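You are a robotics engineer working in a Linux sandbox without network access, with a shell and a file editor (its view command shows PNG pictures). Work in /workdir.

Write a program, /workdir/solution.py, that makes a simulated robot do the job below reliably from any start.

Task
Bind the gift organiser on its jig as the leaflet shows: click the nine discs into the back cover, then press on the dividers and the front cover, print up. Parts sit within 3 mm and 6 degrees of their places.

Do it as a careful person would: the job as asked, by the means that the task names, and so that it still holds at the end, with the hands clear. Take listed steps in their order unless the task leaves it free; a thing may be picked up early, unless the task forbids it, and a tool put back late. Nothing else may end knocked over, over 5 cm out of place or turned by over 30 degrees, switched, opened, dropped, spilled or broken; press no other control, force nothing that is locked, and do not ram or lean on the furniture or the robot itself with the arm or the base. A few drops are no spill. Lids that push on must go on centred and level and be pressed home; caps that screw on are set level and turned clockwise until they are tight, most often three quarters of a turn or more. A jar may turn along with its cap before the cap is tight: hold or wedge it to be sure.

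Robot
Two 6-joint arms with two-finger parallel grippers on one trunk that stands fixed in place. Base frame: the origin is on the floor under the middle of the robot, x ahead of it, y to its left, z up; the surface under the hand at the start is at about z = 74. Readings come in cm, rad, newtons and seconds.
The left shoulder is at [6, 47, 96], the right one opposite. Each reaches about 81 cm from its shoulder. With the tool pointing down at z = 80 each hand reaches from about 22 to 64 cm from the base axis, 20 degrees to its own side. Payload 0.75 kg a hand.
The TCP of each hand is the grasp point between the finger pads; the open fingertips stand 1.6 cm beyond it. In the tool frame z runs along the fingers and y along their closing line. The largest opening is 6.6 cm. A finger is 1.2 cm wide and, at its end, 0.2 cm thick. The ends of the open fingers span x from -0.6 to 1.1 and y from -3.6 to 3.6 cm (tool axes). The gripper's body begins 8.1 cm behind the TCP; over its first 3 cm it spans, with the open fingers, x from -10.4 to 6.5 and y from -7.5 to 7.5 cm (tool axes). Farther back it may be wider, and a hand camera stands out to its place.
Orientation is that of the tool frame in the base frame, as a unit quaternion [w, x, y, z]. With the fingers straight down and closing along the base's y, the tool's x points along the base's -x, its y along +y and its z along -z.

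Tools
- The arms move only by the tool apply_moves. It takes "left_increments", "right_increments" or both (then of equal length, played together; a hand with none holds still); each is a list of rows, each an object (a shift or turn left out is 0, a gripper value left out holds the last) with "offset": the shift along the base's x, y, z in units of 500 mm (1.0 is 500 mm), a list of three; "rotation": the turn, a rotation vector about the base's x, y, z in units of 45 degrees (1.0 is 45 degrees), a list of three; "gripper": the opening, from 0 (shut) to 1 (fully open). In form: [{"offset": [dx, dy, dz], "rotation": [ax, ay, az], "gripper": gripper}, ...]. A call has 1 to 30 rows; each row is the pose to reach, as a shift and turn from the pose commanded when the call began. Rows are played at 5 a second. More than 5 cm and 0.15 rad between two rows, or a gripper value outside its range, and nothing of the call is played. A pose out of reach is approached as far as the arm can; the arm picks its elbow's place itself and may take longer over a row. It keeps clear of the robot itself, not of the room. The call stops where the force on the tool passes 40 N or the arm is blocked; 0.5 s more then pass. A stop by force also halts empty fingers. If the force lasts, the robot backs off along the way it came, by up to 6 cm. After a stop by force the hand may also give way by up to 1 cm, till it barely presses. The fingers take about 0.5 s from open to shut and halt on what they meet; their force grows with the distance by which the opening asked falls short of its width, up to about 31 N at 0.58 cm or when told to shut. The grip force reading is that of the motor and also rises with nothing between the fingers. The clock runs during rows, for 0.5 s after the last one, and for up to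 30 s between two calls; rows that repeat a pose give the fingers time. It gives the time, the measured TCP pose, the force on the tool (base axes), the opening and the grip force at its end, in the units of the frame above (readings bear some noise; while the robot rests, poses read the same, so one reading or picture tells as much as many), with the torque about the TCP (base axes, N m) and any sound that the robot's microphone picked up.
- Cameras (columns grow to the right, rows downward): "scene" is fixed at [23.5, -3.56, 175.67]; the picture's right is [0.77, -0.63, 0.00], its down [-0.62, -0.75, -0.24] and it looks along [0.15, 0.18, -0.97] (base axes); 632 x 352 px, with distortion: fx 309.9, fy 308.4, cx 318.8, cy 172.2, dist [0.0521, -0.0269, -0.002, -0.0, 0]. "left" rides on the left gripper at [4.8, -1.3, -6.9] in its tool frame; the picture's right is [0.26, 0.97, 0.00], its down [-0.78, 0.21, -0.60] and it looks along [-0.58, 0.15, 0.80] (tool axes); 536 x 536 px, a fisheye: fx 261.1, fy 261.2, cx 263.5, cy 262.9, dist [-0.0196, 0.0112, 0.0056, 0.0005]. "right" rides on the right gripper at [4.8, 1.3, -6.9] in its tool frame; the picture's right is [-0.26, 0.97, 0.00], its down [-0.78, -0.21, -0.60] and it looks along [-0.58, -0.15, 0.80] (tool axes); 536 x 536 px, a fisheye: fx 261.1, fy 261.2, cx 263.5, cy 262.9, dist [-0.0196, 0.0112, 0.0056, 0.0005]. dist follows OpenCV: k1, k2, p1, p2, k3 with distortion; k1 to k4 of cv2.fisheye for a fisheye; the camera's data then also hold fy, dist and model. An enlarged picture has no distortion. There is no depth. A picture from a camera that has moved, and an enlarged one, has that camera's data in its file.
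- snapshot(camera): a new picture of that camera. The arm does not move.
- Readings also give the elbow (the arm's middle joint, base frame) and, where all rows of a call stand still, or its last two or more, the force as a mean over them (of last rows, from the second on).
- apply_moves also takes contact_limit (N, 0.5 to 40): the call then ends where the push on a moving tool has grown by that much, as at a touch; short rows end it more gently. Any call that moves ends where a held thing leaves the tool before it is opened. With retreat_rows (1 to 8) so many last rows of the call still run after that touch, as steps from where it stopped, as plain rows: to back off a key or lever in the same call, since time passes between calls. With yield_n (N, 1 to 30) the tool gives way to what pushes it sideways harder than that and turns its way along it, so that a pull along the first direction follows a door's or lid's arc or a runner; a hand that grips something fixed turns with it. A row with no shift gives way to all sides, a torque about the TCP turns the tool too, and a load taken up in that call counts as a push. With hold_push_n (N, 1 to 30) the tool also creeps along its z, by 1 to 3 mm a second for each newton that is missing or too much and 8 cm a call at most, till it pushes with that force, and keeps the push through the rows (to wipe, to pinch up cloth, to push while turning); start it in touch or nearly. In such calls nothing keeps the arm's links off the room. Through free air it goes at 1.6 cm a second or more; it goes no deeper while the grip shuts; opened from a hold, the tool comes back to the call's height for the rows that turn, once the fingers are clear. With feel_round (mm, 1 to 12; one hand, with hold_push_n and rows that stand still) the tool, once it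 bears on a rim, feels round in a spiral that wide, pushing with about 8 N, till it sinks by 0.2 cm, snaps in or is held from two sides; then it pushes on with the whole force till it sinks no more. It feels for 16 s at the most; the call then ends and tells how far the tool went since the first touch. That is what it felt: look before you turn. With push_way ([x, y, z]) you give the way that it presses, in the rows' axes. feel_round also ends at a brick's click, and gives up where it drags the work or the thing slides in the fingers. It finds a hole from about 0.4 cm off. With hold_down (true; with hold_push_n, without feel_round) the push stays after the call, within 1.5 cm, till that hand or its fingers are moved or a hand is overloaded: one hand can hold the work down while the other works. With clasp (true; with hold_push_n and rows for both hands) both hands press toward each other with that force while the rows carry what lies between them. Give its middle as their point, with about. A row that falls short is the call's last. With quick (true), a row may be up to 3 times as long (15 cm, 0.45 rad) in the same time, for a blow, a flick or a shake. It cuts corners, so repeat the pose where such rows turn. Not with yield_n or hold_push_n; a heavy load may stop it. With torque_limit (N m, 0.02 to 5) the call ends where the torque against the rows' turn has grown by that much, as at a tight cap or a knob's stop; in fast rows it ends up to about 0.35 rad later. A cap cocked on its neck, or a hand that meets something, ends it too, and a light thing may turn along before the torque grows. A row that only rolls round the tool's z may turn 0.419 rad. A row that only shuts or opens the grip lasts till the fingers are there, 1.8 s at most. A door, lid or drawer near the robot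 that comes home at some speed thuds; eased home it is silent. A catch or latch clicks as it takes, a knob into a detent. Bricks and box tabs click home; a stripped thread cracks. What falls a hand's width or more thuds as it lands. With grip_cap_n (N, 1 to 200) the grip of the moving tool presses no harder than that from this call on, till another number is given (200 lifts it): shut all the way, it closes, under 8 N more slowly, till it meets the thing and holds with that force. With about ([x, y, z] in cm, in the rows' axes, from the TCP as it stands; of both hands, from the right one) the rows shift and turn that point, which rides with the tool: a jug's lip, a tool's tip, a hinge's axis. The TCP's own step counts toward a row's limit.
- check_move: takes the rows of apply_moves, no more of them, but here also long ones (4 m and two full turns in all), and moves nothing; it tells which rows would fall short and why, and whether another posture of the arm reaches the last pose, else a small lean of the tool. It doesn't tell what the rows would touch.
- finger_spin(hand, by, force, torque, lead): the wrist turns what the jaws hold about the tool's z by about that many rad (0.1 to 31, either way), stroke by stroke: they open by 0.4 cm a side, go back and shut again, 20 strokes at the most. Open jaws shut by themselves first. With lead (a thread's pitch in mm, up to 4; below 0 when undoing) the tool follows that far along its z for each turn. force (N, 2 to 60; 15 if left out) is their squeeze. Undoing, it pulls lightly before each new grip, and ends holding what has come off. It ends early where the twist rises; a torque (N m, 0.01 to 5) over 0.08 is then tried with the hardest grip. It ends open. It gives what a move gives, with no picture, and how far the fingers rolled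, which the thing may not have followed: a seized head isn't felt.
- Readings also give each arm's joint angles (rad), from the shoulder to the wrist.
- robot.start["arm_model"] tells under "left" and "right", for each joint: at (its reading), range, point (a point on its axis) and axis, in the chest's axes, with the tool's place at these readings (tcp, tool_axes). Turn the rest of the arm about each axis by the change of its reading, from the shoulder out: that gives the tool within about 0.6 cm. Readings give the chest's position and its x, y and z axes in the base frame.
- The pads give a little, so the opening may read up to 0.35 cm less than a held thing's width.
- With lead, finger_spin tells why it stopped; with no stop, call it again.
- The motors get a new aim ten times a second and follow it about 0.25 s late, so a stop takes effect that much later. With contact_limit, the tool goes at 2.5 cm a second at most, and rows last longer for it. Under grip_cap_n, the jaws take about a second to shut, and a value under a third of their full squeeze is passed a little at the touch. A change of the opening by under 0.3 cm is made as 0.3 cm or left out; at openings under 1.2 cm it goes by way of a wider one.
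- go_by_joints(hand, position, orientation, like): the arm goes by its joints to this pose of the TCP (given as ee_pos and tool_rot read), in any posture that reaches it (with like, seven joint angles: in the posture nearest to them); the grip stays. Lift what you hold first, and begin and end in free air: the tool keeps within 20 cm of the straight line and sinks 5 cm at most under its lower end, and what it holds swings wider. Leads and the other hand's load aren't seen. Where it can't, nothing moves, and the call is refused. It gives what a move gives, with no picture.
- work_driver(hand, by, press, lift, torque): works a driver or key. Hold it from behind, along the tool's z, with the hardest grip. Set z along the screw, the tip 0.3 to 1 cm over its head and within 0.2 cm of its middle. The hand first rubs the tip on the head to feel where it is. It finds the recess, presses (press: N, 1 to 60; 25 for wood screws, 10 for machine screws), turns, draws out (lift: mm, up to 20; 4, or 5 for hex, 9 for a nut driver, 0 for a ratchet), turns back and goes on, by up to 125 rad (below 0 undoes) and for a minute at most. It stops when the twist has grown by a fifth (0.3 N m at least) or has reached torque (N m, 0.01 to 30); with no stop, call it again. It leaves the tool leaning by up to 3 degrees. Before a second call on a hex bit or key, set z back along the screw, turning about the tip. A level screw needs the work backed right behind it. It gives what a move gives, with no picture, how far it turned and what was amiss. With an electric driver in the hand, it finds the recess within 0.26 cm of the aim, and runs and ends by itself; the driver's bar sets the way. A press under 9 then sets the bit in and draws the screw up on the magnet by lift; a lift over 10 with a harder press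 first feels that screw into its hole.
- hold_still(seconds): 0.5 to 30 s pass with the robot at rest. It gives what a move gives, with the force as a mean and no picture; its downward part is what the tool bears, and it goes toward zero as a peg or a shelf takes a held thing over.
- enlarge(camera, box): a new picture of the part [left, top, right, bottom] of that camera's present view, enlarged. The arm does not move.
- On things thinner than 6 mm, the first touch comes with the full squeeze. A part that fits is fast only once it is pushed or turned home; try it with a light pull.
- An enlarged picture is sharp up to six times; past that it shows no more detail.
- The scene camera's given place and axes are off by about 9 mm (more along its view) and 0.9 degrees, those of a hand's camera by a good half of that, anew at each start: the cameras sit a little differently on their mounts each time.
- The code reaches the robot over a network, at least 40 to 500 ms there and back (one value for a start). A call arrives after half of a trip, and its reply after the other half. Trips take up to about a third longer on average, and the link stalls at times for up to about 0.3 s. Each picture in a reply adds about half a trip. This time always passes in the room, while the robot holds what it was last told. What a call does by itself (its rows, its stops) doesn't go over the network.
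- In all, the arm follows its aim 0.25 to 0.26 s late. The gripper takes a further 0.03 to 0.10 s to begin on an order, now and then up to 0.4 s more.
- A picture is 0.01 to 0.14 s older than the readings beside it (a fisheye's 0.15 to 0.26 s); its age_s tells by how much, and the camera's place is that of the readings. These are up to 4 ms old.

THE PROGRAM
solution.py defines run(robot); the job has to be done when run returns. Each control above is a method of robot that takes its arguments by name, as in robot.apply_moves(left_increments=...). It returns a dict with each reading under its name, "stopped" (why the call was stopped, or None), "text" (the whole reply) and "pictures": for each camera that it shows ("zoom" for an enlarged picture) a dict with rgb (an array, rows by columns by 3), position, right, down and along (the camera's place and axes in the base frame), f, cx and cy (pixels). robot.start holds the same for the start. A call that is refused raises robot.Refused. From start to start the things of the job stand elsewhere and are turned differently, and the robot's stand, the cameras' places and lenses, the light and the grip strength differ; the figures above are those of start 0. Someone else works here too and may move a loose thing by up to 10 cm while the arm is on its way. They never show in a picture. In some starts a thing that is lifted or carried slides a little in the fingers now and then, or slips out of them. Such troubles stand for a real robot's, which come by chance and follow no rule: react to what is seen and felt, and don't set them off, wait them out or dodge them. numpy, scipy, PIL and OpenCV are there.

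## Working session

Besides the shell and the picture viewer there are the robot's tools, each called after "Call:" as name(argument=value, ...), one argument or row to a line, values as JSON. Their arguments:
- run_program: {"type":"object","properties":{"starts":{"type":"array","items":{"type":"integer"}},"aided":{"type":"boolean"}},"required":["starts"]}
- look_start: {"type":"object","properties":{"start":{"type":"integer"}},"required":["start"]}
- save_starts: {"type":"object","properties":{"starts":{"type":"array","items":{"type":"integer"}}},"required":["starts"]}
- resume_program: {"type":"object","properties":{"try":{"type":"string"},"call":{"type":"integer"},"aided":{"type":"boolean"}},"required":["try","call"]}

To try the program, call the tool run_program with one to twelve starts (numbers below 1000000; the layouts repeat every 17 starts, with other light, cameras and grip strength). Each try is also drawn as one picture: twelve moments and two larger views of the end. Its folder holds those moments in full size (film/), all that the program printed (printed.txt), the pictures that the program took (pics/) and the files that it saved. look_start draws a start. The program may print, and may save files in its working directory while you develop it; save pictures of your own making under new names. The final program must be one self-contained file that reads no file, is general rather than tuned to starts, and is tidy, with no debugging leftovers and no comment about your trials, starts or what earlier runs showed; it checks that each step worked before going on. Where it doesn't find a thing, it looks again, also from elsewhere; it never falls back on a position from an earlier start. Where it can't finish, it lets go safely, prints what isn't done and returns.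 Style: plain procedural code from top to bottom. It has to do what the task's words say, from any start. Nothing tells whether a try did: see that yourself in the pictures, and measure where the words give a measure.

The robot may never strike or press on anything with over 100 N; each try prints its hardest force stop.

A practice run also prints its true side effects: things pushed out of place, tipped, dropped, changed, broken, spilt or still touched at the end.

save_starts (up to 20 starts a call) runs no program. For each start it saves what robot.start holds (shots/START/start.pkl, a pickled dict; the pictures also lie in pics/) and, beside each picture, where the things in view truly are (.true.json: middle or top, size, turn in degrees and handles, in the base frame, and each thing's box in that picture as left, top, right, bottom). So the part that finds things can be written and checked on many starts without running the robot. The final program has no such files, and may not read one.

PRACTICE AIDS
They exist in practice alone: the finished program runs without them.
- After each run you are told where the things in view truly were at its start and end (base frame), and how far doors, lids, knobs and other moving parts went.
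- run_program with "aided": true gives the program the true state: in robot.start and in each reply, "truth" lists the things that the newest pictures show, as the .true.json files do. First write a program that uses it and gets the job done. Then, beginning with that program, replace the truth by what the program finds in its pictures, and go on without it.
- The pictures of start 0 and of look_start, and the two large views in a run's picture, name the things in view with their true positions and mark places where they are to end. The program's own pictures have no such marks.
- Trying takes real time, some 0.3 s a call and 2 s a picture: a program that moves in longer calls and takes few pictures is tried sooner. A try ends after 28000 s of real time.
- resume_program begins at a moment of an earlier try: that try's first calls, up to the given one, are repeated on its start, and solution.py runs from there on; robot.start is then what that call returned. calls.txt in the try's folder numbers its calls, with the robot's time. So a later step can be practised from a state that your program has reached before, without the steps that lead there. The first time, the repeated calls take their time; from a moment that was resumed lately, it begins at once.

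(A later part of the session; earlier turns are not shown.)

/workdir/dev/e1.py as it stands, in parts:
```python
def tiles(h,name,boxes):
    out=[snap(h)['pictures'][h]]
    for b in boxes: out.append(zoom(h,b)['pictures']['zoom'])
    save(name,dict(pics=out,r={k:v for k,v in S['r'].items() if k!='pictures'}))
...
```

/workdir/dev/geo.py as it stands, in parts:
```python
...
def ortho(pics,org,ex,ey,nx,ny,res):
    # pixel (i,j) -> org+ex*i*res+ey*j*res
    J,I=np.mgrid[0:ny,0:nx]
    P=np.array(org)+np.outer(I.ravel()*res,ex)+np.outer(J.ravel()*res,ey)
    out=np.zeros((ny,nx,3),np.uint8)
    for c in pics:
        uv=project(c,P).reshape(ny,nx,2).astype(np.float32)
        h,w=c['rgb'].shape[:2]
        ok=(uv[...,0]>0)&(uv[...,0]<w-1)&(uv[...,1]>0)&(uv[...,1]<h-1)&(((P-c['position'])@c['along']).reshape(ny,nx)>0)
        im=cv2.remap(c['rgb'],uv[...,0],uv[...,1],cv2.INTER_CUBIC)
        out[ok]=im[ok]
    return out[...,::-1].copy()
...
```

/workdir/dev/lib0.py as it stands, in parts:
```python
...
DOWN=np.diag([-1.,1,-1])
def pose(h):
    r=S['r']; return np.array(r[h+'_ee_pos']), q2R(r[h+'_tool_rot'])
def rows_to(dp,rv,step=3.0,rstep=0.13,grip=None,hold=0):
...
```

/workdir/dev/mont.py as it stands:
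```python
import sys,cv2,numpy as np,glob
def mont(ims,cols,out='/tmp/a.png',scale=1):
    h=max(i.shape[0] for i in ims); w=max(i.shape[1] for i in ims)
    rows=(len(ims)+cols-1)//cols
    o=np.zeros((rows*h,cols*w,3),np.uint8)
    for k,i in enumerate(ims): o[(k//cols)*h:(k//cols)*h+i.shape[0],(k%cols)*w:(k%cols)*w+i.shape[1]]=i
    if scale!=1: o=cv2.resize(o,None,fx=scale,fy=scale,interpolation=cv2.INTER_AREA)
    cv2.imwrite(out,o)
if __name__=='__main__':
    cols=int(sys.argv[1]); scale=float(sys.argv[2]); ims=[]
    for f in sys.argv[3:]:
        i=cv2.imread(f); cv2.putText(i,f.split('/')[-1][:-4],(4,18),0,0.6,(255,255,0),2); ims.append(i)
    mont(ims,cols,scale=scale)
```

View /tmp/a.png

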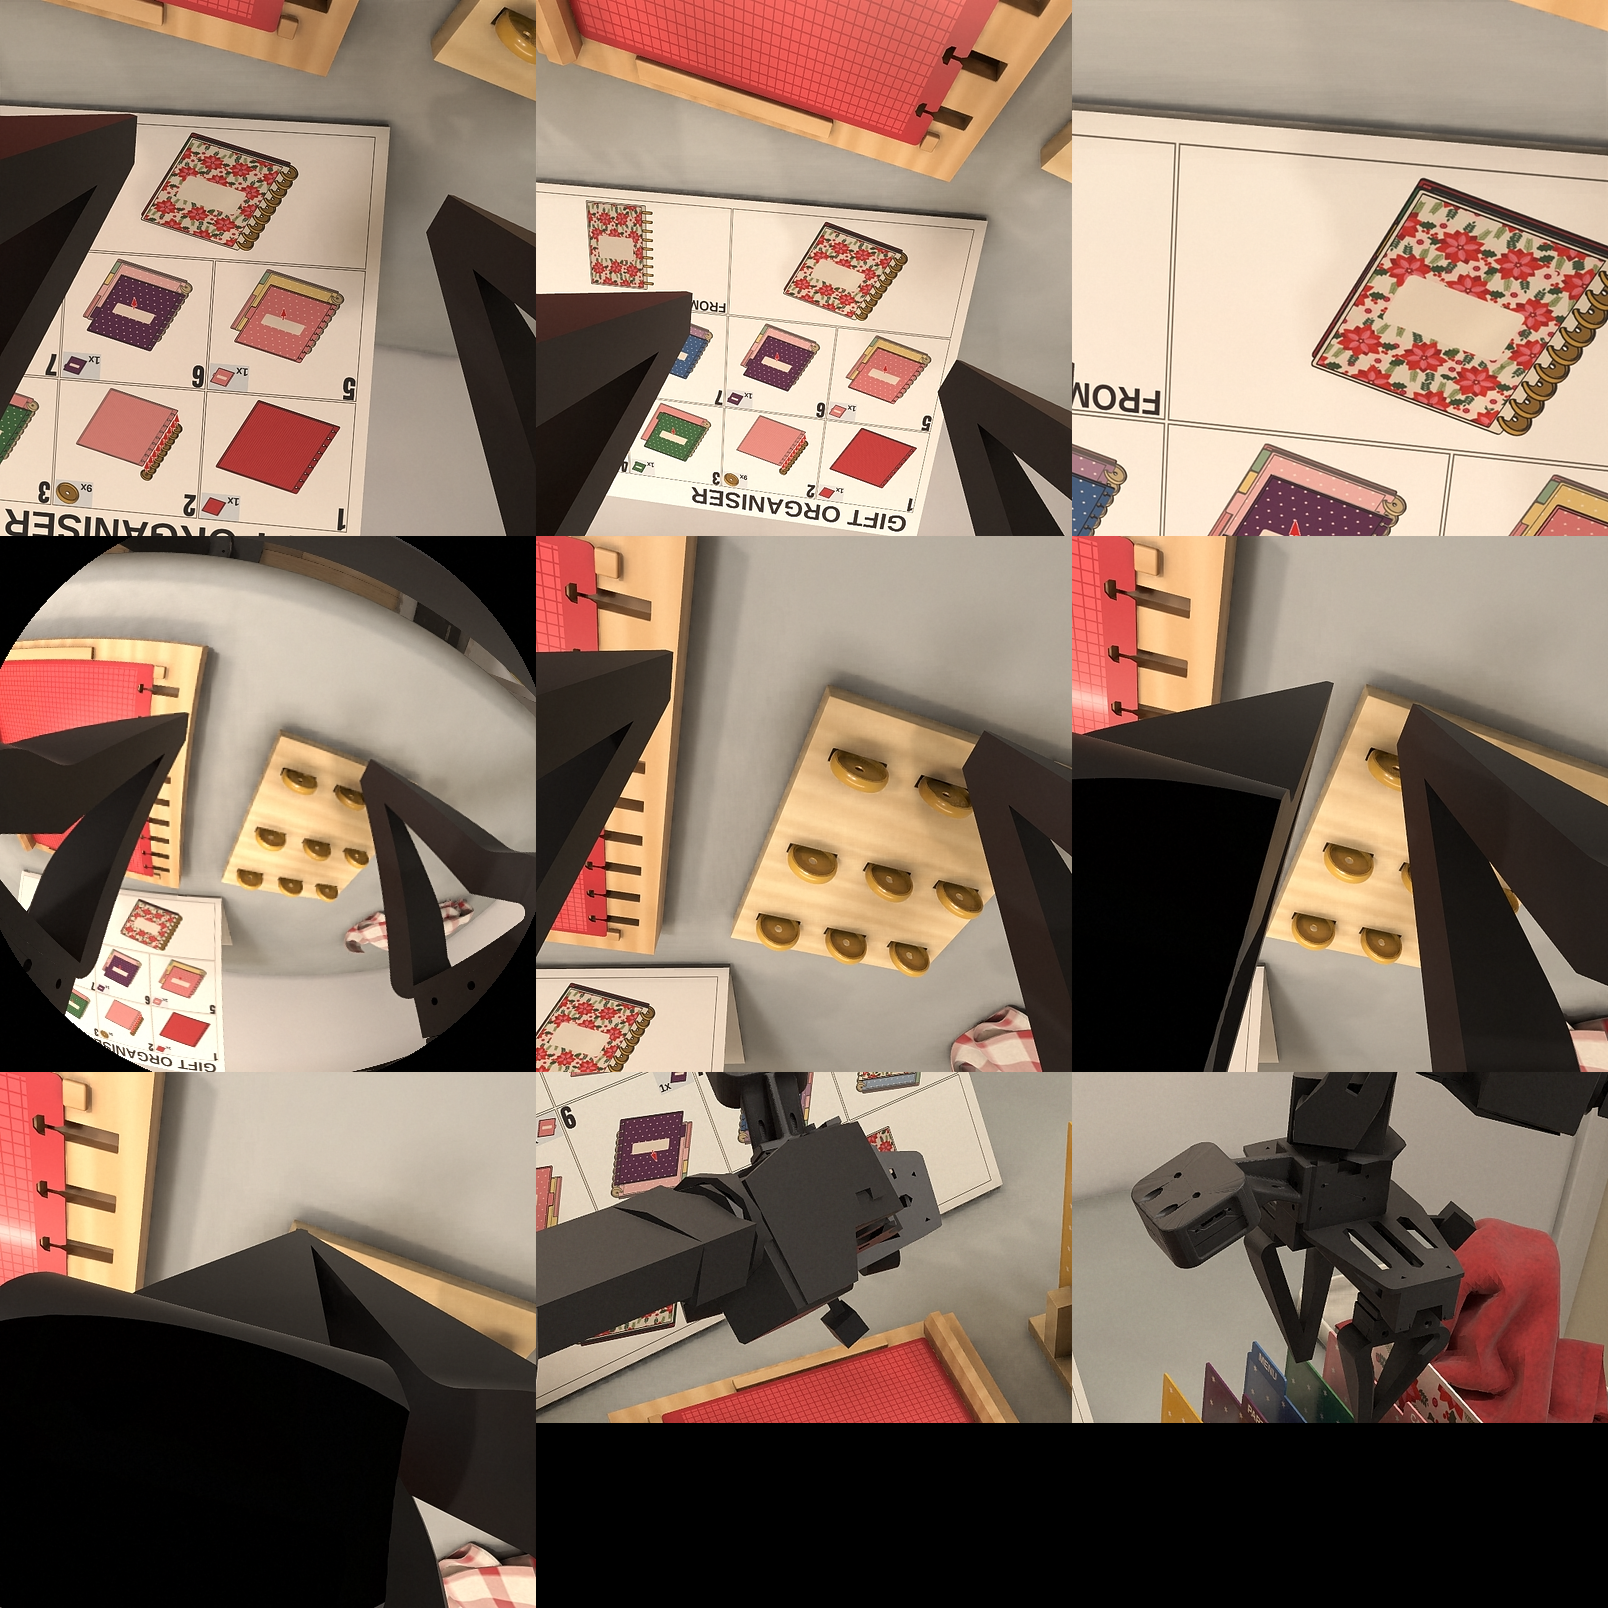

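```bash
cd /workdir/dev
cat > vis.py <<'E'
import numpy as np
import cv2
from scipy.spatial.transform import Rotation


# ---------------------------------------------------------------- geometry

def turn(vector):
    return Rotation.from_rotvec(np.asarray(vector, float)).as_matrix()


def turn_of(matrix):
    return Rotation.from_matrix(matrix[:3, :3]).as_rotvec()


def rx(degrees):
    return turn([np.radians(degrees), 0, 0])


def ry(degrees):
    return turn([0, np.radians(degrees), 0])


def rz(degrees):
    return turn([0, 0, np.radians(degrees)])


def frame(place=(0, 0, 0), axes=None):
    T = np.eye(4)
    T[:3, 3] = place
    if axes is not None:
        T[:3, :3] = axes
    return T


def inv(T):
    return frame(-T[:3, :3].T @ T[:3, 3], T[:3, :3].T)


def carry(T, points):
    return np.asarray(points, float) @ T[:3, :3].T + T[:3, 3]


def camera_frame(pic):
    axes = np.column_stack([pic['right'], pic['down'], pic['along']])
    return frame(pic['position'], Rotation.from_matrix(axes).as_matrix())


def tool_frame(reply, hand):
    w, x, y, z = reply[hand + '_tool_rot']
    return frame(reply[hand + '_ee_pos'], Rotation.from_quat([x, y, z, w]).as_matrix())


def pixels(pic, points):
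    """Pixels of points given in the camera's own axes."""
    x, y, z = points[..., 0], points[..., 1], points[..., 2]
    model = pic.get('model')
    if model == 'fisheye':
        k = pic['dist']
        r = np.maximum(np.hypot(x, y), 1e-9)
        a = np.arctan2(r, z)
        a2 = a * a
        s = a * (1 + a2 * (k[0] + a2 * (k[1] + a2 * (k[2] + a2 * k[3])))) / r
        s = np.where(a < 1.3, s, 1e3)
        x, y = x * s, y * s
    else:
        z = np.maximum(z, 1e-3)
        x, y = x / z, y / z
        if pic.get('dist') is not None:
            k1, k2, p1, p2, k3 = pic['dist']
            r2 = np.minimum(x * x + y * y, 2.0)
            s = 1 + r2 * (k1 + r2 * (k2 + r2 * k3))
            x, y = (x * s + 2 * p1 * x * y + p2 * (r2 + 2 * x * x),
                    y * s + p1 * (r2 + 2 * y * y) + 2 * p2 * x * y)
    return np.stack([pic['cx'] + pic['f'] * x, pic['cy'] + pic.get('fy', pic['f']) * y], -1)


def in_view(pic, uv, margin=2):
    h, w = pic['rgb'].shape[:2]
    ok = (uv[..., 0] > margin) & (uv[..., 0] < w - 1 - margin) & (uv[..., 1] > margin) & (uv[..., 1] < h - 1 - margin)
    if pic.get('model') == 'fisheye':
        ok &= np.hypot(uv[..., 0] - pic['cx'], uv[..., 1] - pic['cy']) < 1.06 * pic['f'] - margin
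    return ok


def colours(pic, uv):
    if 'float' not in pic:
        pic['float'] = np.asarray(pic['rgb'], np.float32)
    flat = uv.reshape(-1, uv.shape[-2], 2).astype(np.float32)
    out = cv2.remap(pic['float'], flat, None, cv2.INTER_LINEAR, borderMode=cv2.BORDER_REPLICATE)
    return out.reshape(uv.shape[:-1] + (3,))


# ---------------------------------------------------------------- fitting outlines to a picture

BRIGHT = (0.58, 0.58, 0.58)
ANY = (0, 0, 0)


def edge(a, b, side, contrast=BRIGHT, step=0.25):
    """Rows of point, direction, side and the change of colour expected toward that side."""
    a, b = np.asarray(a, float), np.asarray(b, float)
    length = np.linalg.norm(b - a)
    n = max(1, int(round(length / step)))
    points = a + np.outer((np.arange(n) + 0.5) / n, b - a)
    return np.hstack([points, np.tile(np.r_[(b - a) / length, side, contrast], (n, 1))])


def edge_profiles(pic, T, model, reach):
    """For each model point: its pixel, the outline's normal there, and the edge strength along that normal."""
    P = carry(T, model[:, :3])
    uv = pixels(pic, P)
    along = pixels(pic, P + 0.01 * model[:, 3:6] @ T[:3, :3].T) - uv
    along /= np.maximum(np.linalg.norm(along, axis=1, keepdims=True), 1e-9)
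    normal = along[:, ::-1] * [1, -1]
    side = pixels(pic, P + 0.01 * model[:, 6:9] @ T[:3, :3].T) - uv
    normal *= np.where((side * normal).sum(1) < 0, -1, 1)[:, None]
    s = np.arange(-2 * int(reach) - 4, 2 * int(reach) + 5) / 2
    grid = uv[:, None] + s[None, :, None] * normal[:, None]
    profile = sum(colours(pic, grid + k * along[:, None]) for k in (-1.5, -0.5, 0.5, 1.5)) / 4
    change = (profile[:, 4:] + profile[:, 3:-1] - profile[:, 1:-3] - profile[:, :-4]) / 2
    strength = np.where(model[:, 9:12].any(1)[:, None], np.einsum('nsc,nc->ns', change, model[:, 9:12]),
                        np.linalg.norm(change, axis=2))
    strength = np.where(in_view(pic, grid[:, 2:-2]), strength, 0)
    if 'hidden' in pic:
        at = np.clip(np.round(grid[:, 2:-2]).astype(int), 0, np.array(pic['hidden'].shape[::-1]) - 1)
        strength = np.where(pic['hidden'][at[..., 1], at[..., 0]], 0, strength)
    return uv, normal, s[2:-2], strength


def find_edges(pic, T, model, reach, least=12):
    uv, normal, s, strength = edge_profiles(pic, T, model, reach)
    mid = strength[:, 1:-1]
    peak = (mid >= strength[:, :-2]) & (mid > strength[:, 2:]) & (strength[:, :-2] > 0) & (strength[:, 2:] > 0)
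    score = np.where(peak & (mid > least), np.sqrt(np.maximum(mid, 0)) * np.exp(-(s[1:-1] / reach) ** 2), 0)
    i, n = score.argmax(1) + 1, np.arange(len(model))
    a, b, c = strength[n, i - 1], strength[n, i], strength[n, i + 1]
    shift = s[i] + 0.25 * (a - c) / np.minimum(a - 2 * b + c, -1e-6)
    weight = np.where(score.max(1) > 0, np.clip(b / 50, 0.2, 1), 0)
    return uv, normal, np.where(weight > 0, shift, 0), weight


def fit_outline(views, model, T0, spread, reaches, pivot=(0, 0, 0), start=None):
    """Refine a thing's pose T so that its outline meets the edges in views, a list of (picture, camera from world).

    spread: how far T0 may be off (degrees about, then cm along, the thing's axes at pivot). Returns the pose and,
    for each view and point, whether an edge lies on it."""
    P = frame(pivot)
    sigma = np.r_[np.radians(spread[:3]), spread[3:]]
    T = T0 if start is None else start
    for reach in reaches:
        M = model(T) if callable(model) else model
        D = inv(T0 @ P) @ T @ P
        x = np.r_[turn_of(D), D[:3, 3]]
        rows, shifts, weights = [], [], []
        for pic, C in views:
            uv, normal, shift, weight = find_edges(pic, C @ T, M, reach)
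            J = np.empty((len(M), 6))
            for k, d in enumerate(np.eye(6) * 1e-4):
                nudged = C @ T @ P @ frame(d[3:], turn(d[:3])) @ inv(P)
                J[:, k] = ((pixels(pic, carry(nudged, M[:, :3])) - uv) * normal).sum(1) / 1e-4
            rows.append(np.where(weight[:, None] > 0, J, 0))
            shifts.append(shift)
            weights.append(weight)
        J, shift, weight = np.vstack(rows), np.concatenate(shifts), np.concatenate(weights)
        d = np.zeros(6)
        for width in np.geomspace(reach, max(reach / 6, 0.5), 8):
            w = weight / (1 + ((shift - J @ d) / width) ** 2) ** 2 / max(width, 1.0) ** 2
            d = np.linalg.solve(J.T @ (w[:, None] * J) + np.diag(sigma ** -2.0), J.T @ (w * shift) - x / sigma ** 2)
        T = T @ P @ frame(d[3:], turn(d[:3])) @ inv(P)
    return T, ((weight > 0) & (np.abs(shift - J @ d) < 1.0)).reshape(len(views), -1)
E
cat > dbg.py <<'E'
from vis import *
import pickle,glob,json
from mont import mont
np.set_printoptions(precision=3, suppress=True, linewidth=160)
def load(run,name): return pickle.load(open(glob.glob(f'/workdir/runs/{run:03d}_*/{name}.pkl')[0],'rb'))
def shot(i): return pickle.load(open(f'/workdir/shots/{i}/start.pkl','rb'))
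def overlay(pic,T,M,ok=None,scale=2,crop=None,im=None):
    if im is None: im=cv2.resize(np.ascontiguousarray(pic['rgb'][...,::-1]),None,fx=scale,fy=scale,interpolation=cv2.INTER_CUBIC)
    uv=pixels(pic,carry(T,M[:,:3]))
    for k,p in enumerate(uv):
        if np.all(np.abs(p)<2000):
            q=(p+0.5)*scale-0.5
            cv2.circle(im,(int(round(q[0])),int(round(q[1]))),1,(0,255,0) if ok is None or ok[k] else (255,0,255),-1)
    if crop: im=im[crop[1]*scale:crop[3]*scale,crop[0]*scale:crop[2]*scale]
    return im
def vec(T): return np.r_[np.degrees(turn_of(T)),T[:3,3]]
E
cat > fing.py <<'E'
from dbg import *
from scipy.optimize import least_squares
def fmodel(g,width):
    xa,xb,th,s1,s2,s3=g; out=[]
    for s in (-1,1):
        w=width/2
        A=np.array([xa,s*w,1.6]);B=np.array([xb,s*w,1.6]);Ao=np.array([xa,s*(w+th),1.6])
        d=np.array([s2,s*s3,-1]); e=np.array([-s1,0,-1])
        out+= [edge(A+(B-A)*.12,A+(B-A)*.88,(0,0,1),step=0.8*0.76/8*(xa-xb)/0.8),
               edge(Ao+0.2*d,Ao+3.2*d,(0,0,1),step=np.linalg.norm(d)*3/20),
               edge(B+0.2*e,B+4.2*e,(0,0,1),step=np.linalg.norm(e)*4/20)]
    return np.vstack(out)
if __name__=='__main__':
    g=np.array([0.5,-0.5,0.2,0.1,0.25,0.36])
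    ims=[]
    for i in (0,3):
      d=shot(i)
      for h in ('left','right'):
        pic=d['pictures'][h]; T=inv(camera_frame(pic))@tool_frame(d,h)
        print(vec(inv(T)))
        ims.append(overlay(pic,T,fmodel(g,6.6),scale=2,crop=(60,120,480,400)))
    mont(ims,2)
E
python3 fing.py
```

```text
[-31.09  -23.901  72.361   4.695  -1.286  -6.895]
[-25.719 -33.383 100.763   4.789   1.287  -6.897]
[-31.12  -23.996  72.471   4.801  -1.219  -6.879]
[-25.631 -33.452 100.799   4.823   1.21   -6.944]
```

View /tmp/a.png

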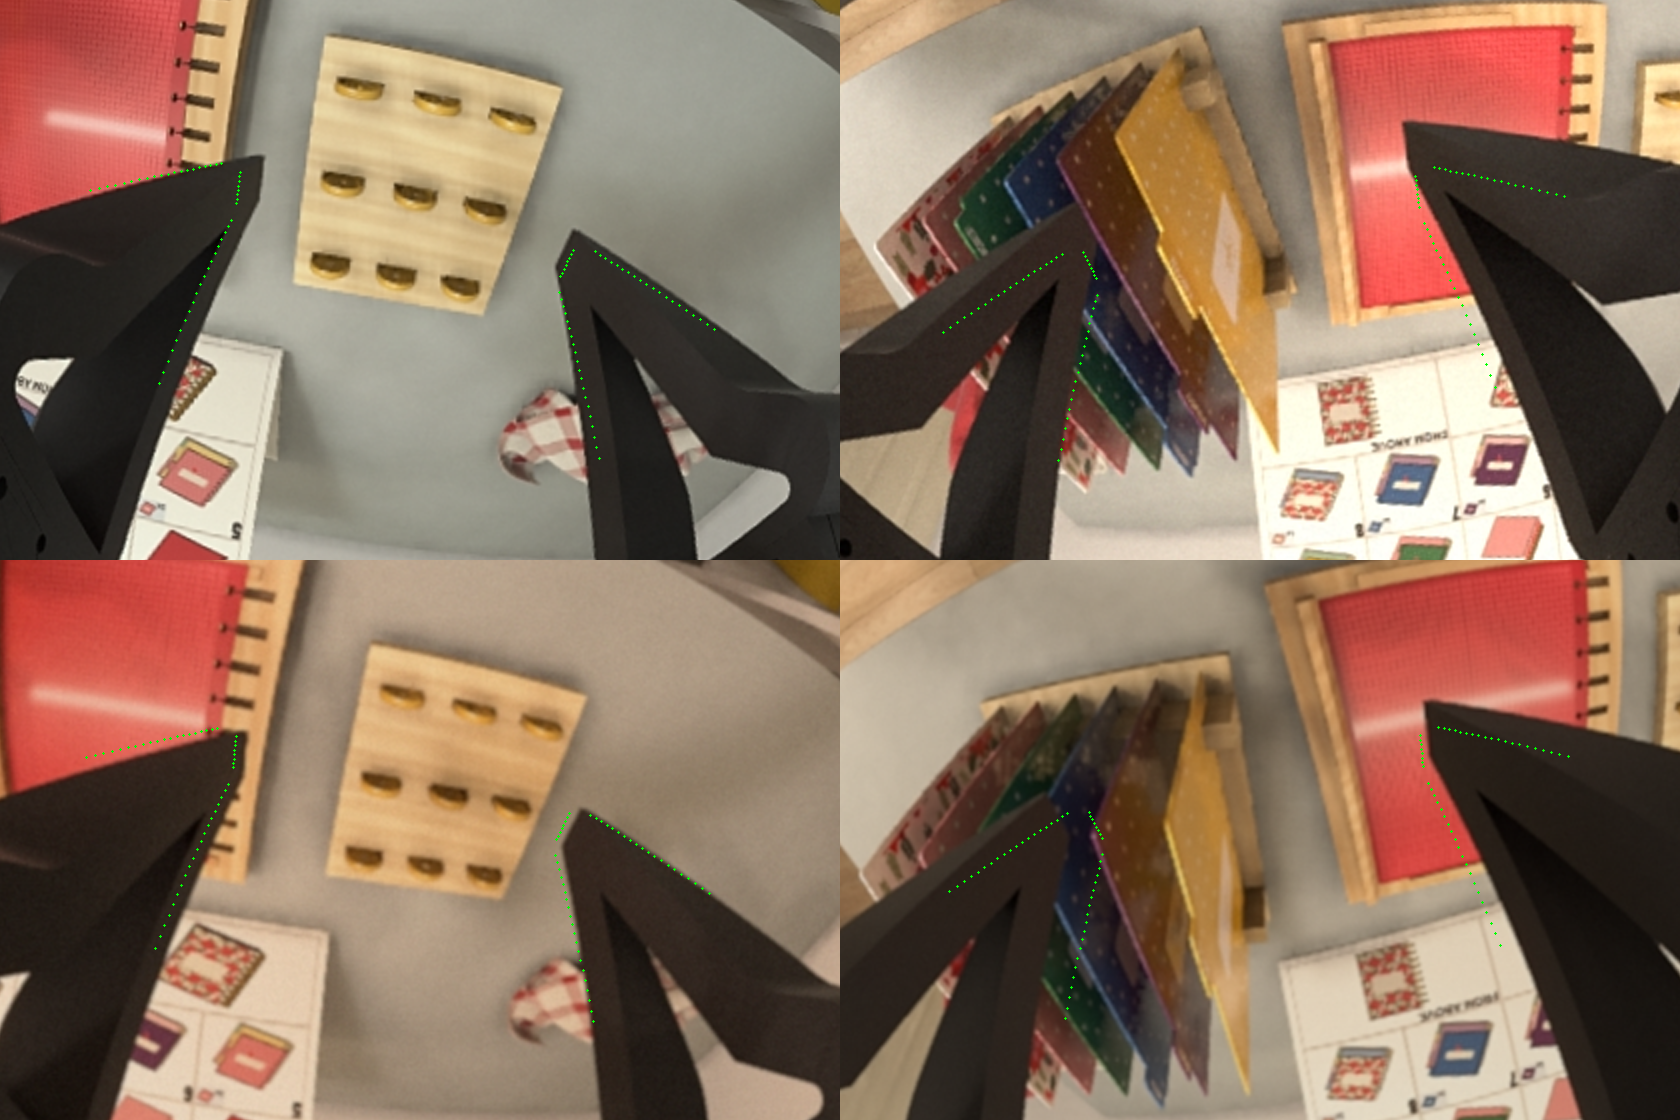

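```bash
cd /workdir/dev; cat >> vis.py <<'E'


def best_shift(pic, T, model, shifts, gap=2.0):
    """The shift of the model (in its own axes) at which its outline shows the most contrast, and that contrast."""
    _, normal, _, _ = edge_profiles(pic, T, model, 1)
    signed = model[:, 9:12].any(1)
    scores = []
    for part in np.array_split(shifts, 1 + len(shifts) * len(model) // 200000):
        uv = pixels(pic, carry(T, model[None, :, :3] + part[:, None]))
        change = colours(pic, uv + gap * normal) - colours(pic, uv - gap * normal)
        strength = np.where(signed, np.einsum('snc,nc->sn', change, model[:, 9:12]), np.linalg.norm(change, axis=2))
        scores.append(np.where(in_view(pic, uv), np.tanh(strength / 50), 0).mean(1))
    scores = np.concatenate(scores)
    return shifts[scores.argmax()], scores.max()


def lattice(*axes):
    return np.stack(np.meshgrid(*axes, indexing='ij'), -1).reshape(-1, len(axes))


def span(half, step):
    n = int(round(half / step))
    return np.arange(-n, n + 1) * step
E
cat > fing2.py <<'E'
from fing import *
g=np.array([0.5,-0.5,0.2,0.1,0.25,0.36])
V=[]
for i in range(17):
  d=shot(i)
  for h in ('left','right'):
    pic=d['pictures'][h]; T0=inv(camera_frame(pic))@tool_frame(d,h)
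    M=fmodel(g,6.6)
    s,sc=best_shift(pic,T0,M,lattice(span(1.2,.12),span(1.2,.12),span(1.2,.2)),gap=3)
    T,ok=fit_outline([(pic,np.eye(4))],M,T0,[.3,.3,.3,.4,.4,.4],[6,4,3],pivot=inv(T0)[:3,3],start=T0@frame(s))
    V.append([pic,T0,T,h,i,sc])
for it in range(4):
    obs=[]
    M=fmodel(g,6.6)
    for pic,T0,T,h,i,sc in V:
        uv,n,sh,w=find_edges(pic,T,M,4 if it<2 else 2); obs.append((uv+n*sh[:,None],n,w))
    def pose(k,x):
        T0=V[k][1]; P=frame(inv(T0)[:3,3]); return T0@P@frame(x[3:],turn(x[:3]))@inv(P)
    def res(x):
        M=fmodel(x[:6],6.6); out=[]
        for k,(uv,n,w) in enumerate(obs):
            xx=x[6+6*k:12+6*k]
            out.append(((pixels(V[k][0],carry(pose(k,xx),M[:,:3]))-uv)*n).sum(1)*w)
            out.append(xx/np.r_[[.006]*3,[.4]*3]*0.3)
        return np.concatenate(out)
    x0=[g]
    for pic,T0,T,*_ in V:
        P=frame(inv(T0)[:3,3]); D=inv(T0@P)@T@P; x0.append(np.r_[turn_of(D),D[:3,3]])
    s=least_squares(res,np.concatenate(x0),loss='soft_l1',f_scale=0.4,max_nfev=15,x_scale='jac')
    g=s.x[:6]; print(g,np.median(np.abs(s.fun)))
    for k in range(len(V)): V[k][2]=pose(k,s.x[6+6*k:12+6*k])
X=s.x[6:].reshape(-1,6); X[:,:3]=np.degrees(X[:,:3]); print(X.mean(0),X.std(0))
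ims=[]
for k,(pic,T0,T,h,i,sc) in enumerate(V):
    uv,n,sh,w=find_edges(pic,T,fmodel(g,6.6),3)
    print(i,h,round(sc,2),X[k],(w>0).mean().round(2),np.median(np.abs(sh)).round(2))
    if k in (0,1,6,7): ims.append(overlay(pic,T,fmodel(g,6.6),scale=2,crop=(60,120,480,400)))
mont(ims,2,scale=0.7)
E
time python3 fing2.py
```

```text
[ 0.556 -0.542 -0.167  0.148  0.251  0.288] 0.15069002682372146
[ 0.797 -0.24  -0.004  0.168  0.265  0.234] 0.10136716747734686
[ 0.793 -0.242  0.015  0.168  0.265  0.227] 0.08632964944518635
[ 0.791 -0.242  0.018  0.168  0.265  0.226] 0.08482470852737015
[ 0.286  0.119  0.113  0.018 -0.054  0.301] [1.883 0.667 0.902 0.39  0.352 0.545]
0 left 0.96 [-1.784  0.089 -0.909 -0.469 -0.107  1.018] 1.0 0.08
0 right 0.58 [ 2.338  1.262 -0.498  0.636  0.105 -0.581] 0.78 0.14
1 left 0.95 [-1.625  0.463 -0.626  0.175 -0.252  0.054] 1.0 0.09
1 right 0.77 [ 2.08  -0.733  3.208 -0.111  0.716  0.963] 0.74 0.08
2 left 0.99 [-0.529 -0.63  -0.602 -0.441 -0.685  1.015] 1.0 0.08
2 right 0.91 [ 3.489 -0.706  1.133 -0.519 -0.369  0.797] 1.0 0.07
3 left 0.97 [-1.545 -0.687 -0.886 -0.205 -0.12   0.186] 1.0 0.08
3 right 0.62 [ 0.688 -0.354  0.1    0.397  0.182 -0.188] 0.75 0.17
4 left 0.98 [-1.141 -0.814 -0.758 -0.218 -0.353  0.512] 1.0 0.07
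4 right 0.59 [ 2.208  0.548  1.151 -0.114  0.194  0.799] 0.72 0.04
5 left 0.96 [-1.542  0.245 -0.147  0.207 -0.155  0.564] 1.0 0.12
5 right 0.86 [ 2.347  0.354 -0.036  0.038  0.181  0.259] 0.94 0.11
6 left 0.98 [-1.82   0.183 -0.575 -0.413  0.001  0.971] 1.0 0.1
6 right 0.92 [2.359 0.9   0.652 0.297 0.018 0.195] 1.0 0.07
7 left 0.96 [-1.056 -0.053 -0.939  0.051 -0.319  0.36 ] 1.0 0.06
7 right 0.86 [ 2.287 -0.064  1.141 -0.614  0.103  1.241] 0.95 0.08
8 left 0.96 [-1.106  0.728 -0.474  0.335 -0.235  0.381] 1.0 0.09
8 right 0.93 [ 0.967  1.111  0.236  0.683  0.82  -0.063] 1.0 0.08
9 left 0.98 [-1.283 -0.195 -0.484 -0.072 -0.633  0.647] 1.0 0.07
9 right 0.61 [ 1.752  0.196  0.666 -0.1    0.19   0.541] 0.77 0.07
10 left 0.87 [-1.922  1.747 -0.762  0.763 -0.126 -0.414] 1.0 0.1
10 right 0.87 [ 3.044 -0.12   0.476 -0.044 -0.047  0.061] 0.96 0.09
11 left 0.95 [-1.604 -0.454 -0.776 -0.35  -0.445  0.266] 0.99 0.08
11 right 0.68 [ 0.996  0.562  0.582  0.121  0.425 -0.064] 0.8 0.06
12 left 0.97 [-1.257 -0.602  0.01  -0.459 -0.467  1.195] 1.0 0.14
12 right 0.88 [ 1.857  0.725  1.234  0.509  0.276 -0.797] 0.99 0.15
13 left 0.93 [-2.142 -0.215 -0.753  0.026 -0.01  -0.073] 1.0 0.08
13 right 0.94 [ 1.852 -0.181  0.666 -0.182  0.299  0.817] 1.0 0.08
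14 left 0.97 [-1.963 -0.354 -0.333 -0.301 -0.472  0.415] 1.0 0.06
14 right 0.87 [ 2.731 -0.315  0.572 -0.257  0.035  0.368] 0.98 0.06
15 left 0.97 [-1.452  0.092 -0.419  0.094 -0.318 -0.26 ] 1.0 0.1
15 right 0.97 [ 1.624 -0.818  1.298 -0.271  0.444  0.345] 0.99 0.08
16 left 0.89 [-1.815  1.362 -0.436  0.845 -0.351 -0.729] 0.99 0.07
16 right 0.87 [ 2.704  0.765  1.131  0.577 -0.362 -0.568] 0.98 0.08
real	0m27.276s
user	0m34.511s
sys	0m0.621s
```

```bash
cd /workdir/dev; python3 -c "
from dbg import *
ims=[]
def br(p,box,s):
    im=p['rgb'][box[1]:box[3],box[0]:box[2],::-1].astype(float)/255
    return cv2.resize((np.clip(im*2.5,0,1)**0.8*255).astype(np.uint8),None,fx=s,fy=s,interpolation=cv2.INTER_CUBIC)
for v in ('f0','f1','f2'):
    D=load(5,v); print(D['r']['left_width'],D['pics'][1]['f'],D['pics'][1]['cx'],D['pics'][1]['cy'])
    ims.append(br(D['pics'][1],(0,80,536,360),2))
mont(ims,1)
"
```

```text
6.59 417.1 264.2 262.7
3.31 417.1 264.2 262.7
1.72 417.1 264.2 262.7
```

View /tmp/a.png

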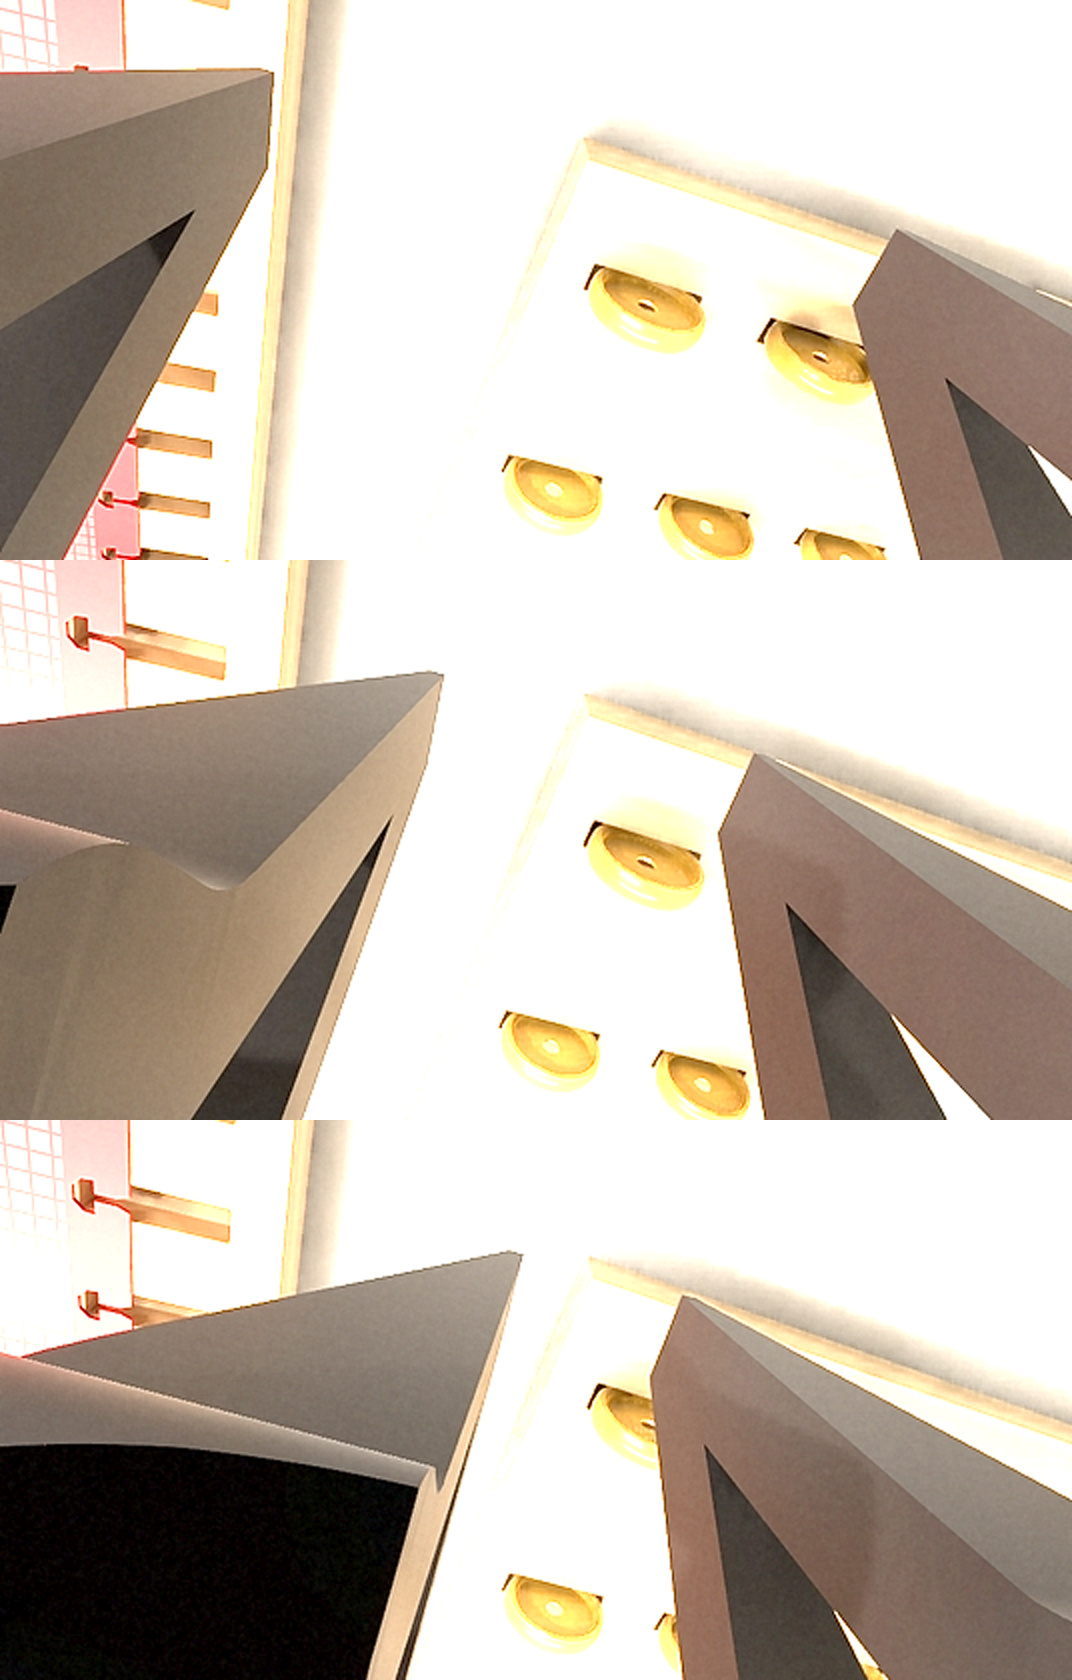

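```bash
cd /workdir/dev; python3 -c "
from dbg import *
from scipy.optimize import least_squares
D=load(5,'f0'); pic=D['pics'][1]; T0=inv(camera_frame(pic))@tool_frame(D['r'],'left')
W=[6.59,3.31,1.72]
O=[(0,-1,0,273,72),(0,-1,1,444,116),(0,-1,2,523,135),(1,-1,0,267,168),(1,-1,1,427,205),(2,-1,0,195,208),(2,-1,1,390,255),
(0,1,0,897,229),(0,1,1,756,193),(0,1,2,683,177),(1,1,0,853,305),(1,1,1,718,273),(1,1,2,651,257),(2,1,0,946,378),(2,1,1,787,343),(2,1,2,705,324)]
def res(x):
    R=turn(x[:3]); out=[]
    for c,s,k,u,v in O:
        q=x[3+3*c:6+3*c]
        P=np.array([q[0],x[12]+s*(W[k]/2+q[1]),q[2]])
        out.append(pixels(pic,T0[:3,:3]@R@(P-inv(T0)[:3,3]))-[(u+.5)/2-.5,(v+.5)/2-.5+80])
    return np.r_[np.concatenate(out),x[:3]/0.006*0.5]
s=least_squares(res,[0,0,0,.5,0,1.6,-.5,0,1.6,0,0,0,0])
print(np.degrees(s.x[:3]),s.x[3:],s.fun)
"
```

```text
[ 0.078 -0.    -0.129] [ 1.813 -0.01   1.086  0.833 -0.021  1.078  1.166  0.177 -0.641  0.265] [ 0.442  0.254 -0.086 -0.337 -0.229  0.08   0.211 -0.248 -0.18  -0.066 -0.697  0.715  0.603 -0.631  0.314  0.333 -0.327  0.408  0.197 -0.656  0.102 -0.013
  0.159  0.16  -0.36   0.176 -0.24   0.014 -0.233 -0.311  0.351  0.127  0.114 -0.    -0.188]
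```

```bash
cd /workdir/dev; cat > fing3.py <<'E'
from dbg import *
from scipy.optimize import least_squares
def seg(a,b,n): 
    a=np.array(a,float);b=np.array(b,float); return edge(a,b,(0,0,1),step=np.linalg.norm(b-a)/n)
def fmodel(g,width):
    xa,xb,th,s1,s2,s3,sy,dx=g; out=[]
    for s in (-1,1):
        w=width/2
        A=np.array([xa,s*w,1.6]);B=np.array([xb,s*w,1.6]);Ao=np.array([xa+dx,s*(w+th),1.6])
        d=np.array([s2,s*s3,-1]); e=np.array([-s1,s*sy,-1])
        out+= [seg(A+(B-A)*.15,A+(B-A)*.85,10),seg(Ao+0.2*d,Ao+2.2*d,16),seg(B+0.2*e,B+2.7*e,16)]
    return np.vstack(out)
g=np.array([0.79,-0.24,0.018,0.168,0.265,0.226,0,0])
V=[]
for i in range(17):
  d=shot(i)
  for h in ('left','right'):
    pic=d['pictures'][h]; T0=inv(camera_frame(pic))@tool_frame(d,h)
    M=fmodel(g,6.6)
    s,sc=best_shift(pic,T0,M,lattice(span(1.2,.12),span(1.2,.12),span(1.2,.2)),gap=3)
    if sc<0.85: continue
    T,ok=fit_outline([(pic,np.eye(4))],M,T0,[.3,.3,.3,.4,.4,.4],[6,4,3],pivot=inv(T0)[:3,3],start=T0@frame(s))
    V.append([T0,T,[(pic,6.6)],i,h])
F=[load(5,'f%d'%k) for k in range(3)]
pic=F[0]['pics'][1]; T0=inv(camera_frame(pic))@tool_frame(F[0]['r'],'left')
T,ok=fit_outline([(pic,np.eye(4))],fmodel(g,6.6),T0,[.3,.3,.3,.4,.4,.4],[9,6,4,3],pivot=inv(T0)[:3,3],start=T0@frame([1.03,.26,-.5]))
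V.append([T0,T,[(f['pics'][k],w) for f,w in zip(F,(6.6,3.31,1.72)) for k in (0,1)],10,'multi'])
for it in range(4):
    obs=[]
    for k,(T0,T,ps,i,h) in enumerate(V):
        for pic,w in ps:
            uv,n,sh,wt=find_edges(pic,T,fmodel(g,w),5 if it<2 else 2); obs.append((k,pic,w,uv+n*sh[:,None],n,wt/(1+(sh/(3 if it<2 else 0.7))**2)))
    def pose(k,x):
        T0=V[k][0]; P=frame(inv(T0)[:3,3]); return T0@P@frame(x[3:],turn(x[:3]))@inv(P)
    def res(x):
        out=[]; Ms={w:fmodel(x[:8],w) for w in (6.6,3.31,1.72)}
        for k,pic,w,uv,n,wt in obs:
            out.append((((pixels(pic,carry(pose(k,x[9+6*k:15+6*k]),Ms[w][:,:3]))-uv)*n).sum(1)+x[8])*wt/0.3)
        out.append((x[9:].reshape(-1,6)/np.r_[[.005]*3,[.4]*3]).ravel())
        return np.concatenate(out)
    x0=[g,[0]]
    for T0,T,*_ in V:
        P=frame(inv(T0)[:3,3]); D=inv(T0@P)@T@P; x0.append(np.r_[turn_of(D),D[:3,3]])
    s=least_squares(res,np.concatenate(x0),max_nfev=25,x_scale='jac')
    g=s.x[:8]; print(s.x[:9],np.median(np.abs(s.fun))*.3)
    for k in range(len(V)): V[k][1]=pose(k,s.x[9+6*k:15+6*k])
X=s.x[9:].reshape(-1,6); X[:,:3]=np.degrees(X[:,:3]); print(X.mean(0),X.std(0))
for h in ('left','right'): print(h,X[[v[4]==h for v in V]].mean(0))
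for v,x in zip(V,X):
    if v[3]==10: print(v[4],x)
E
time python3 fing3.py
```

```text
[ 1.263 -0.165  0.097  0.286  0.227  0.349  0.059 -0.428  0.183] 0.09087354455635348
[ 1.365 -0.163  0.159  0.332  0.209  0.402  0.083 -0.544  0.202] 0.08701044145714282
[ 1.303 -0.161  0.167  0.344  0.205  0.417  0.089 -0.484  0.176] 0.07491211312515544
[ 1.265 -0.157  0.166  0.348  0.204  0.419  0.091 -0.445  0.22 ] 0.07504207092148936
[ 0.134  0.014 -0.024 -0.001 -0.09   0.177] [0.213 0.221 0.298 0.502 0.364 0.53 ]
left [ 0.144 -0.009 -0.018 -0.062  0.018  0.261]
right [ 0.134  0.016 -0.021  0.011 -0.285  0.107]
left [ 0.146  0.552 -0.146  0.904  0.263 -0.45 ]
right [ 0.533 -0.072 -0.418 -0.069 -0.515 -0.121]
multi [-0.028  0.376 -0.181  0.909  0.239 -0.466]
real	0m35.251s
user	0m43.864s
sys	0m0.710s
```

```bash
cd /workdir/dev; cat >> vis.py <<'E'


# ---------------------------------------------------------------- the fingers

def finger_outline(width):
    parts = []
    for s in (-1, 1):
        front, back = np.array([0.82, s * (width / 2 + 0.166), 1.6]), np.array([-0.157, s * width / 2, 1.6])
        up_front, up_back = np.array([0.204, s * 0.419, -1]), np.array([-0.348, s * 0.091, -1])
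        parts += [edge(back + [0.15, 0, 0], back + [0.85, 0, 0], (0, 0, 1), step=0.07),
                  edge(front + 0.2 * up_front, front + 2.2 * up_front, (0, 0, 1), step=0.14),
                  edge(back + 0.2 * up_back, back + 2.7 * up_back, (0, 0, 1), step=0.16)]
    return np.vstack(parts)
E
cat > jig1.py <<'E'
from dbg import *
from scipy.optimize import least_squares
RED=(1,0,0); GREEN=(0,1,0)
def seg(a,b,side,c,n): 
    a=np.array(a,float);b=np.array(b,float); return edge(a,b,side,c,step=np.linalg.norm(b-a)/n)
def jm(g):
    pitch,hw,ve,ow,vo,ch,cu,cv,m0,m1=g; out=[]; e=-0.45
    for k in range(-4,5):
        u=k*pitch
        for s in(-1,1):
            out.append(seg((u+s*hw,e+.25,0),(u+s*hw,ve-.15,0),(s,0,0),RED,6))
            out.append(seg((u+cu+s*.14,m0,ch),(u+cu+s*.3,m0,ch),(0,1,0),RED,1))
        out.append(seg((u-.25,ve,0),(u+.25,ve,0),(0,1,0),RED,3))
    for k in range(-4,4): out.append(seg((k*pitch+.6,e,ch),(k*pitch+pitch-.6,e,ch),(0,1,0),GREEN,3))
    out.append(seg((-ow+.3,vo,0),(ow-.3,vo,0),(0,-1,0),(0.8,0,-.2),40))
    for s in(-1,1):
        out.append(seg((s*ow,vo-.3,0),(s*ow,-4,0),(-s,0,0),(0.8,0,-.4),15))
        out.append(seg((cu+s*12.05,-1,ch),(cu+s*12.05,-19,ch),(s,0,0),GREEN,30))
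    return np.vstack(out)
g=np.array([2.54,.395,1.63,13.7,2.79,.15,0,0,-1.16,0])
J0=frame([39.4,17.75,76.57])
if __name__=='__main__':
  V=[];ims=[]
  for v,ks in (('v2',(1,2,3,4)),('v3',(0,1)),('v4',(0,1))):
    D=load(4,v); ps=[D['pics'][k] for k in ks]; C=inv(camera_frame(ps[0])); M=jm(g)
    best=None
    for a in span(6,1.5):
        T=J0@frame(axes=rz(a)); s,sc=best_shift(D['pics'][0],C@T,M,lattice(span(2,.2),span(2,.2),span(1,.5)),gap=2)
        if best is None or sc>best[0]: best=(sc,T@frame(s))
    T,ok=fit_outline([(D['pics'][0],C)],M,J0,[4,4,4,2,2,2],[6,4,3,2],start=best[1])
    T,ok=fit_outline([(p,C) for p in ps],M,J0,[4,4,4,2,2,2],[4,3,2],start=T)
    print(v,best[0],vec(inv(J0)@T),ok.mean(1)); V.append([ps,C,T])
  for it in range(3):
    obs=[]
    for k,(ps,C,T) in enumerate(V):
        for p in ps:
            uv,n,sh,w=find_edges(p,C@T,jm(g),2); obs.append((k,p,uv+n*sh[:,None],n,w))
    def res(x):
        M=jm(x[:10]);out=[]
        for k,p,uv,n,w in obs:
            d=x[10+6*k:16+6*k]
            out.append(np.where(w>0,((pixels(p,carry(V[k][1]@V[k][2]@frame(d[3:],turn(d[:3])),M[:,:3]))-uv)*n).sum(1)*w,0))
        return np.r_[np.concatenate(out),(x[:10]-g)*0.1]
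    s=least_squares(res,np.r_[g,np.zeros(6*len(V))],loss='cauchy',f_scale=.4)
    g=s.x[:10]; print(g)
    for k in range(len(V)): d=s.x[10+6*k:16+6*k]; V[k][2]=V[k][2]@frame(d[3:],turn(d[:3]))
  for ps,C,T in V:
    p=ps[0]; ims.append(overlay(p,C@T,jm(g),scale=1))
  pickle.dump([C@T for ps,C,T in V],open('/tmp/jp.pkl','wb'))
  mont(ims,3)
E
time python3 jig1.py
```

```text
v2 0.773968054412271 [ 0.574  1.104 -3.114  0.07   0.796 -0.276] [0.801 0.052 0.042 0.27 ]
v3 0.5918705849566455 [-0.763  1.164 -3.093  0.325  0.755 -0.252] [0.772 0.482]
v4 0.7457641501478695 [-0.896  0.485 -3.386  0.159 -0.219 -0.319] [0.847 0.814]
[ 2.527  0.391  1.592 13.622  2.73   0.064  0.019 -0.    -1.183 -0.   ]
[ 2.528  0.391  1.59  13.626  2.725  0.077  0.018 -0.    -1.184  0.   ]
[ 2.528  0.391  1.59  13.626  2.725  0.077  0.018 -0.    -1.185 -0.   ]
real	0m4.941s
user	0m5.810s
sys	0m0.425s
```

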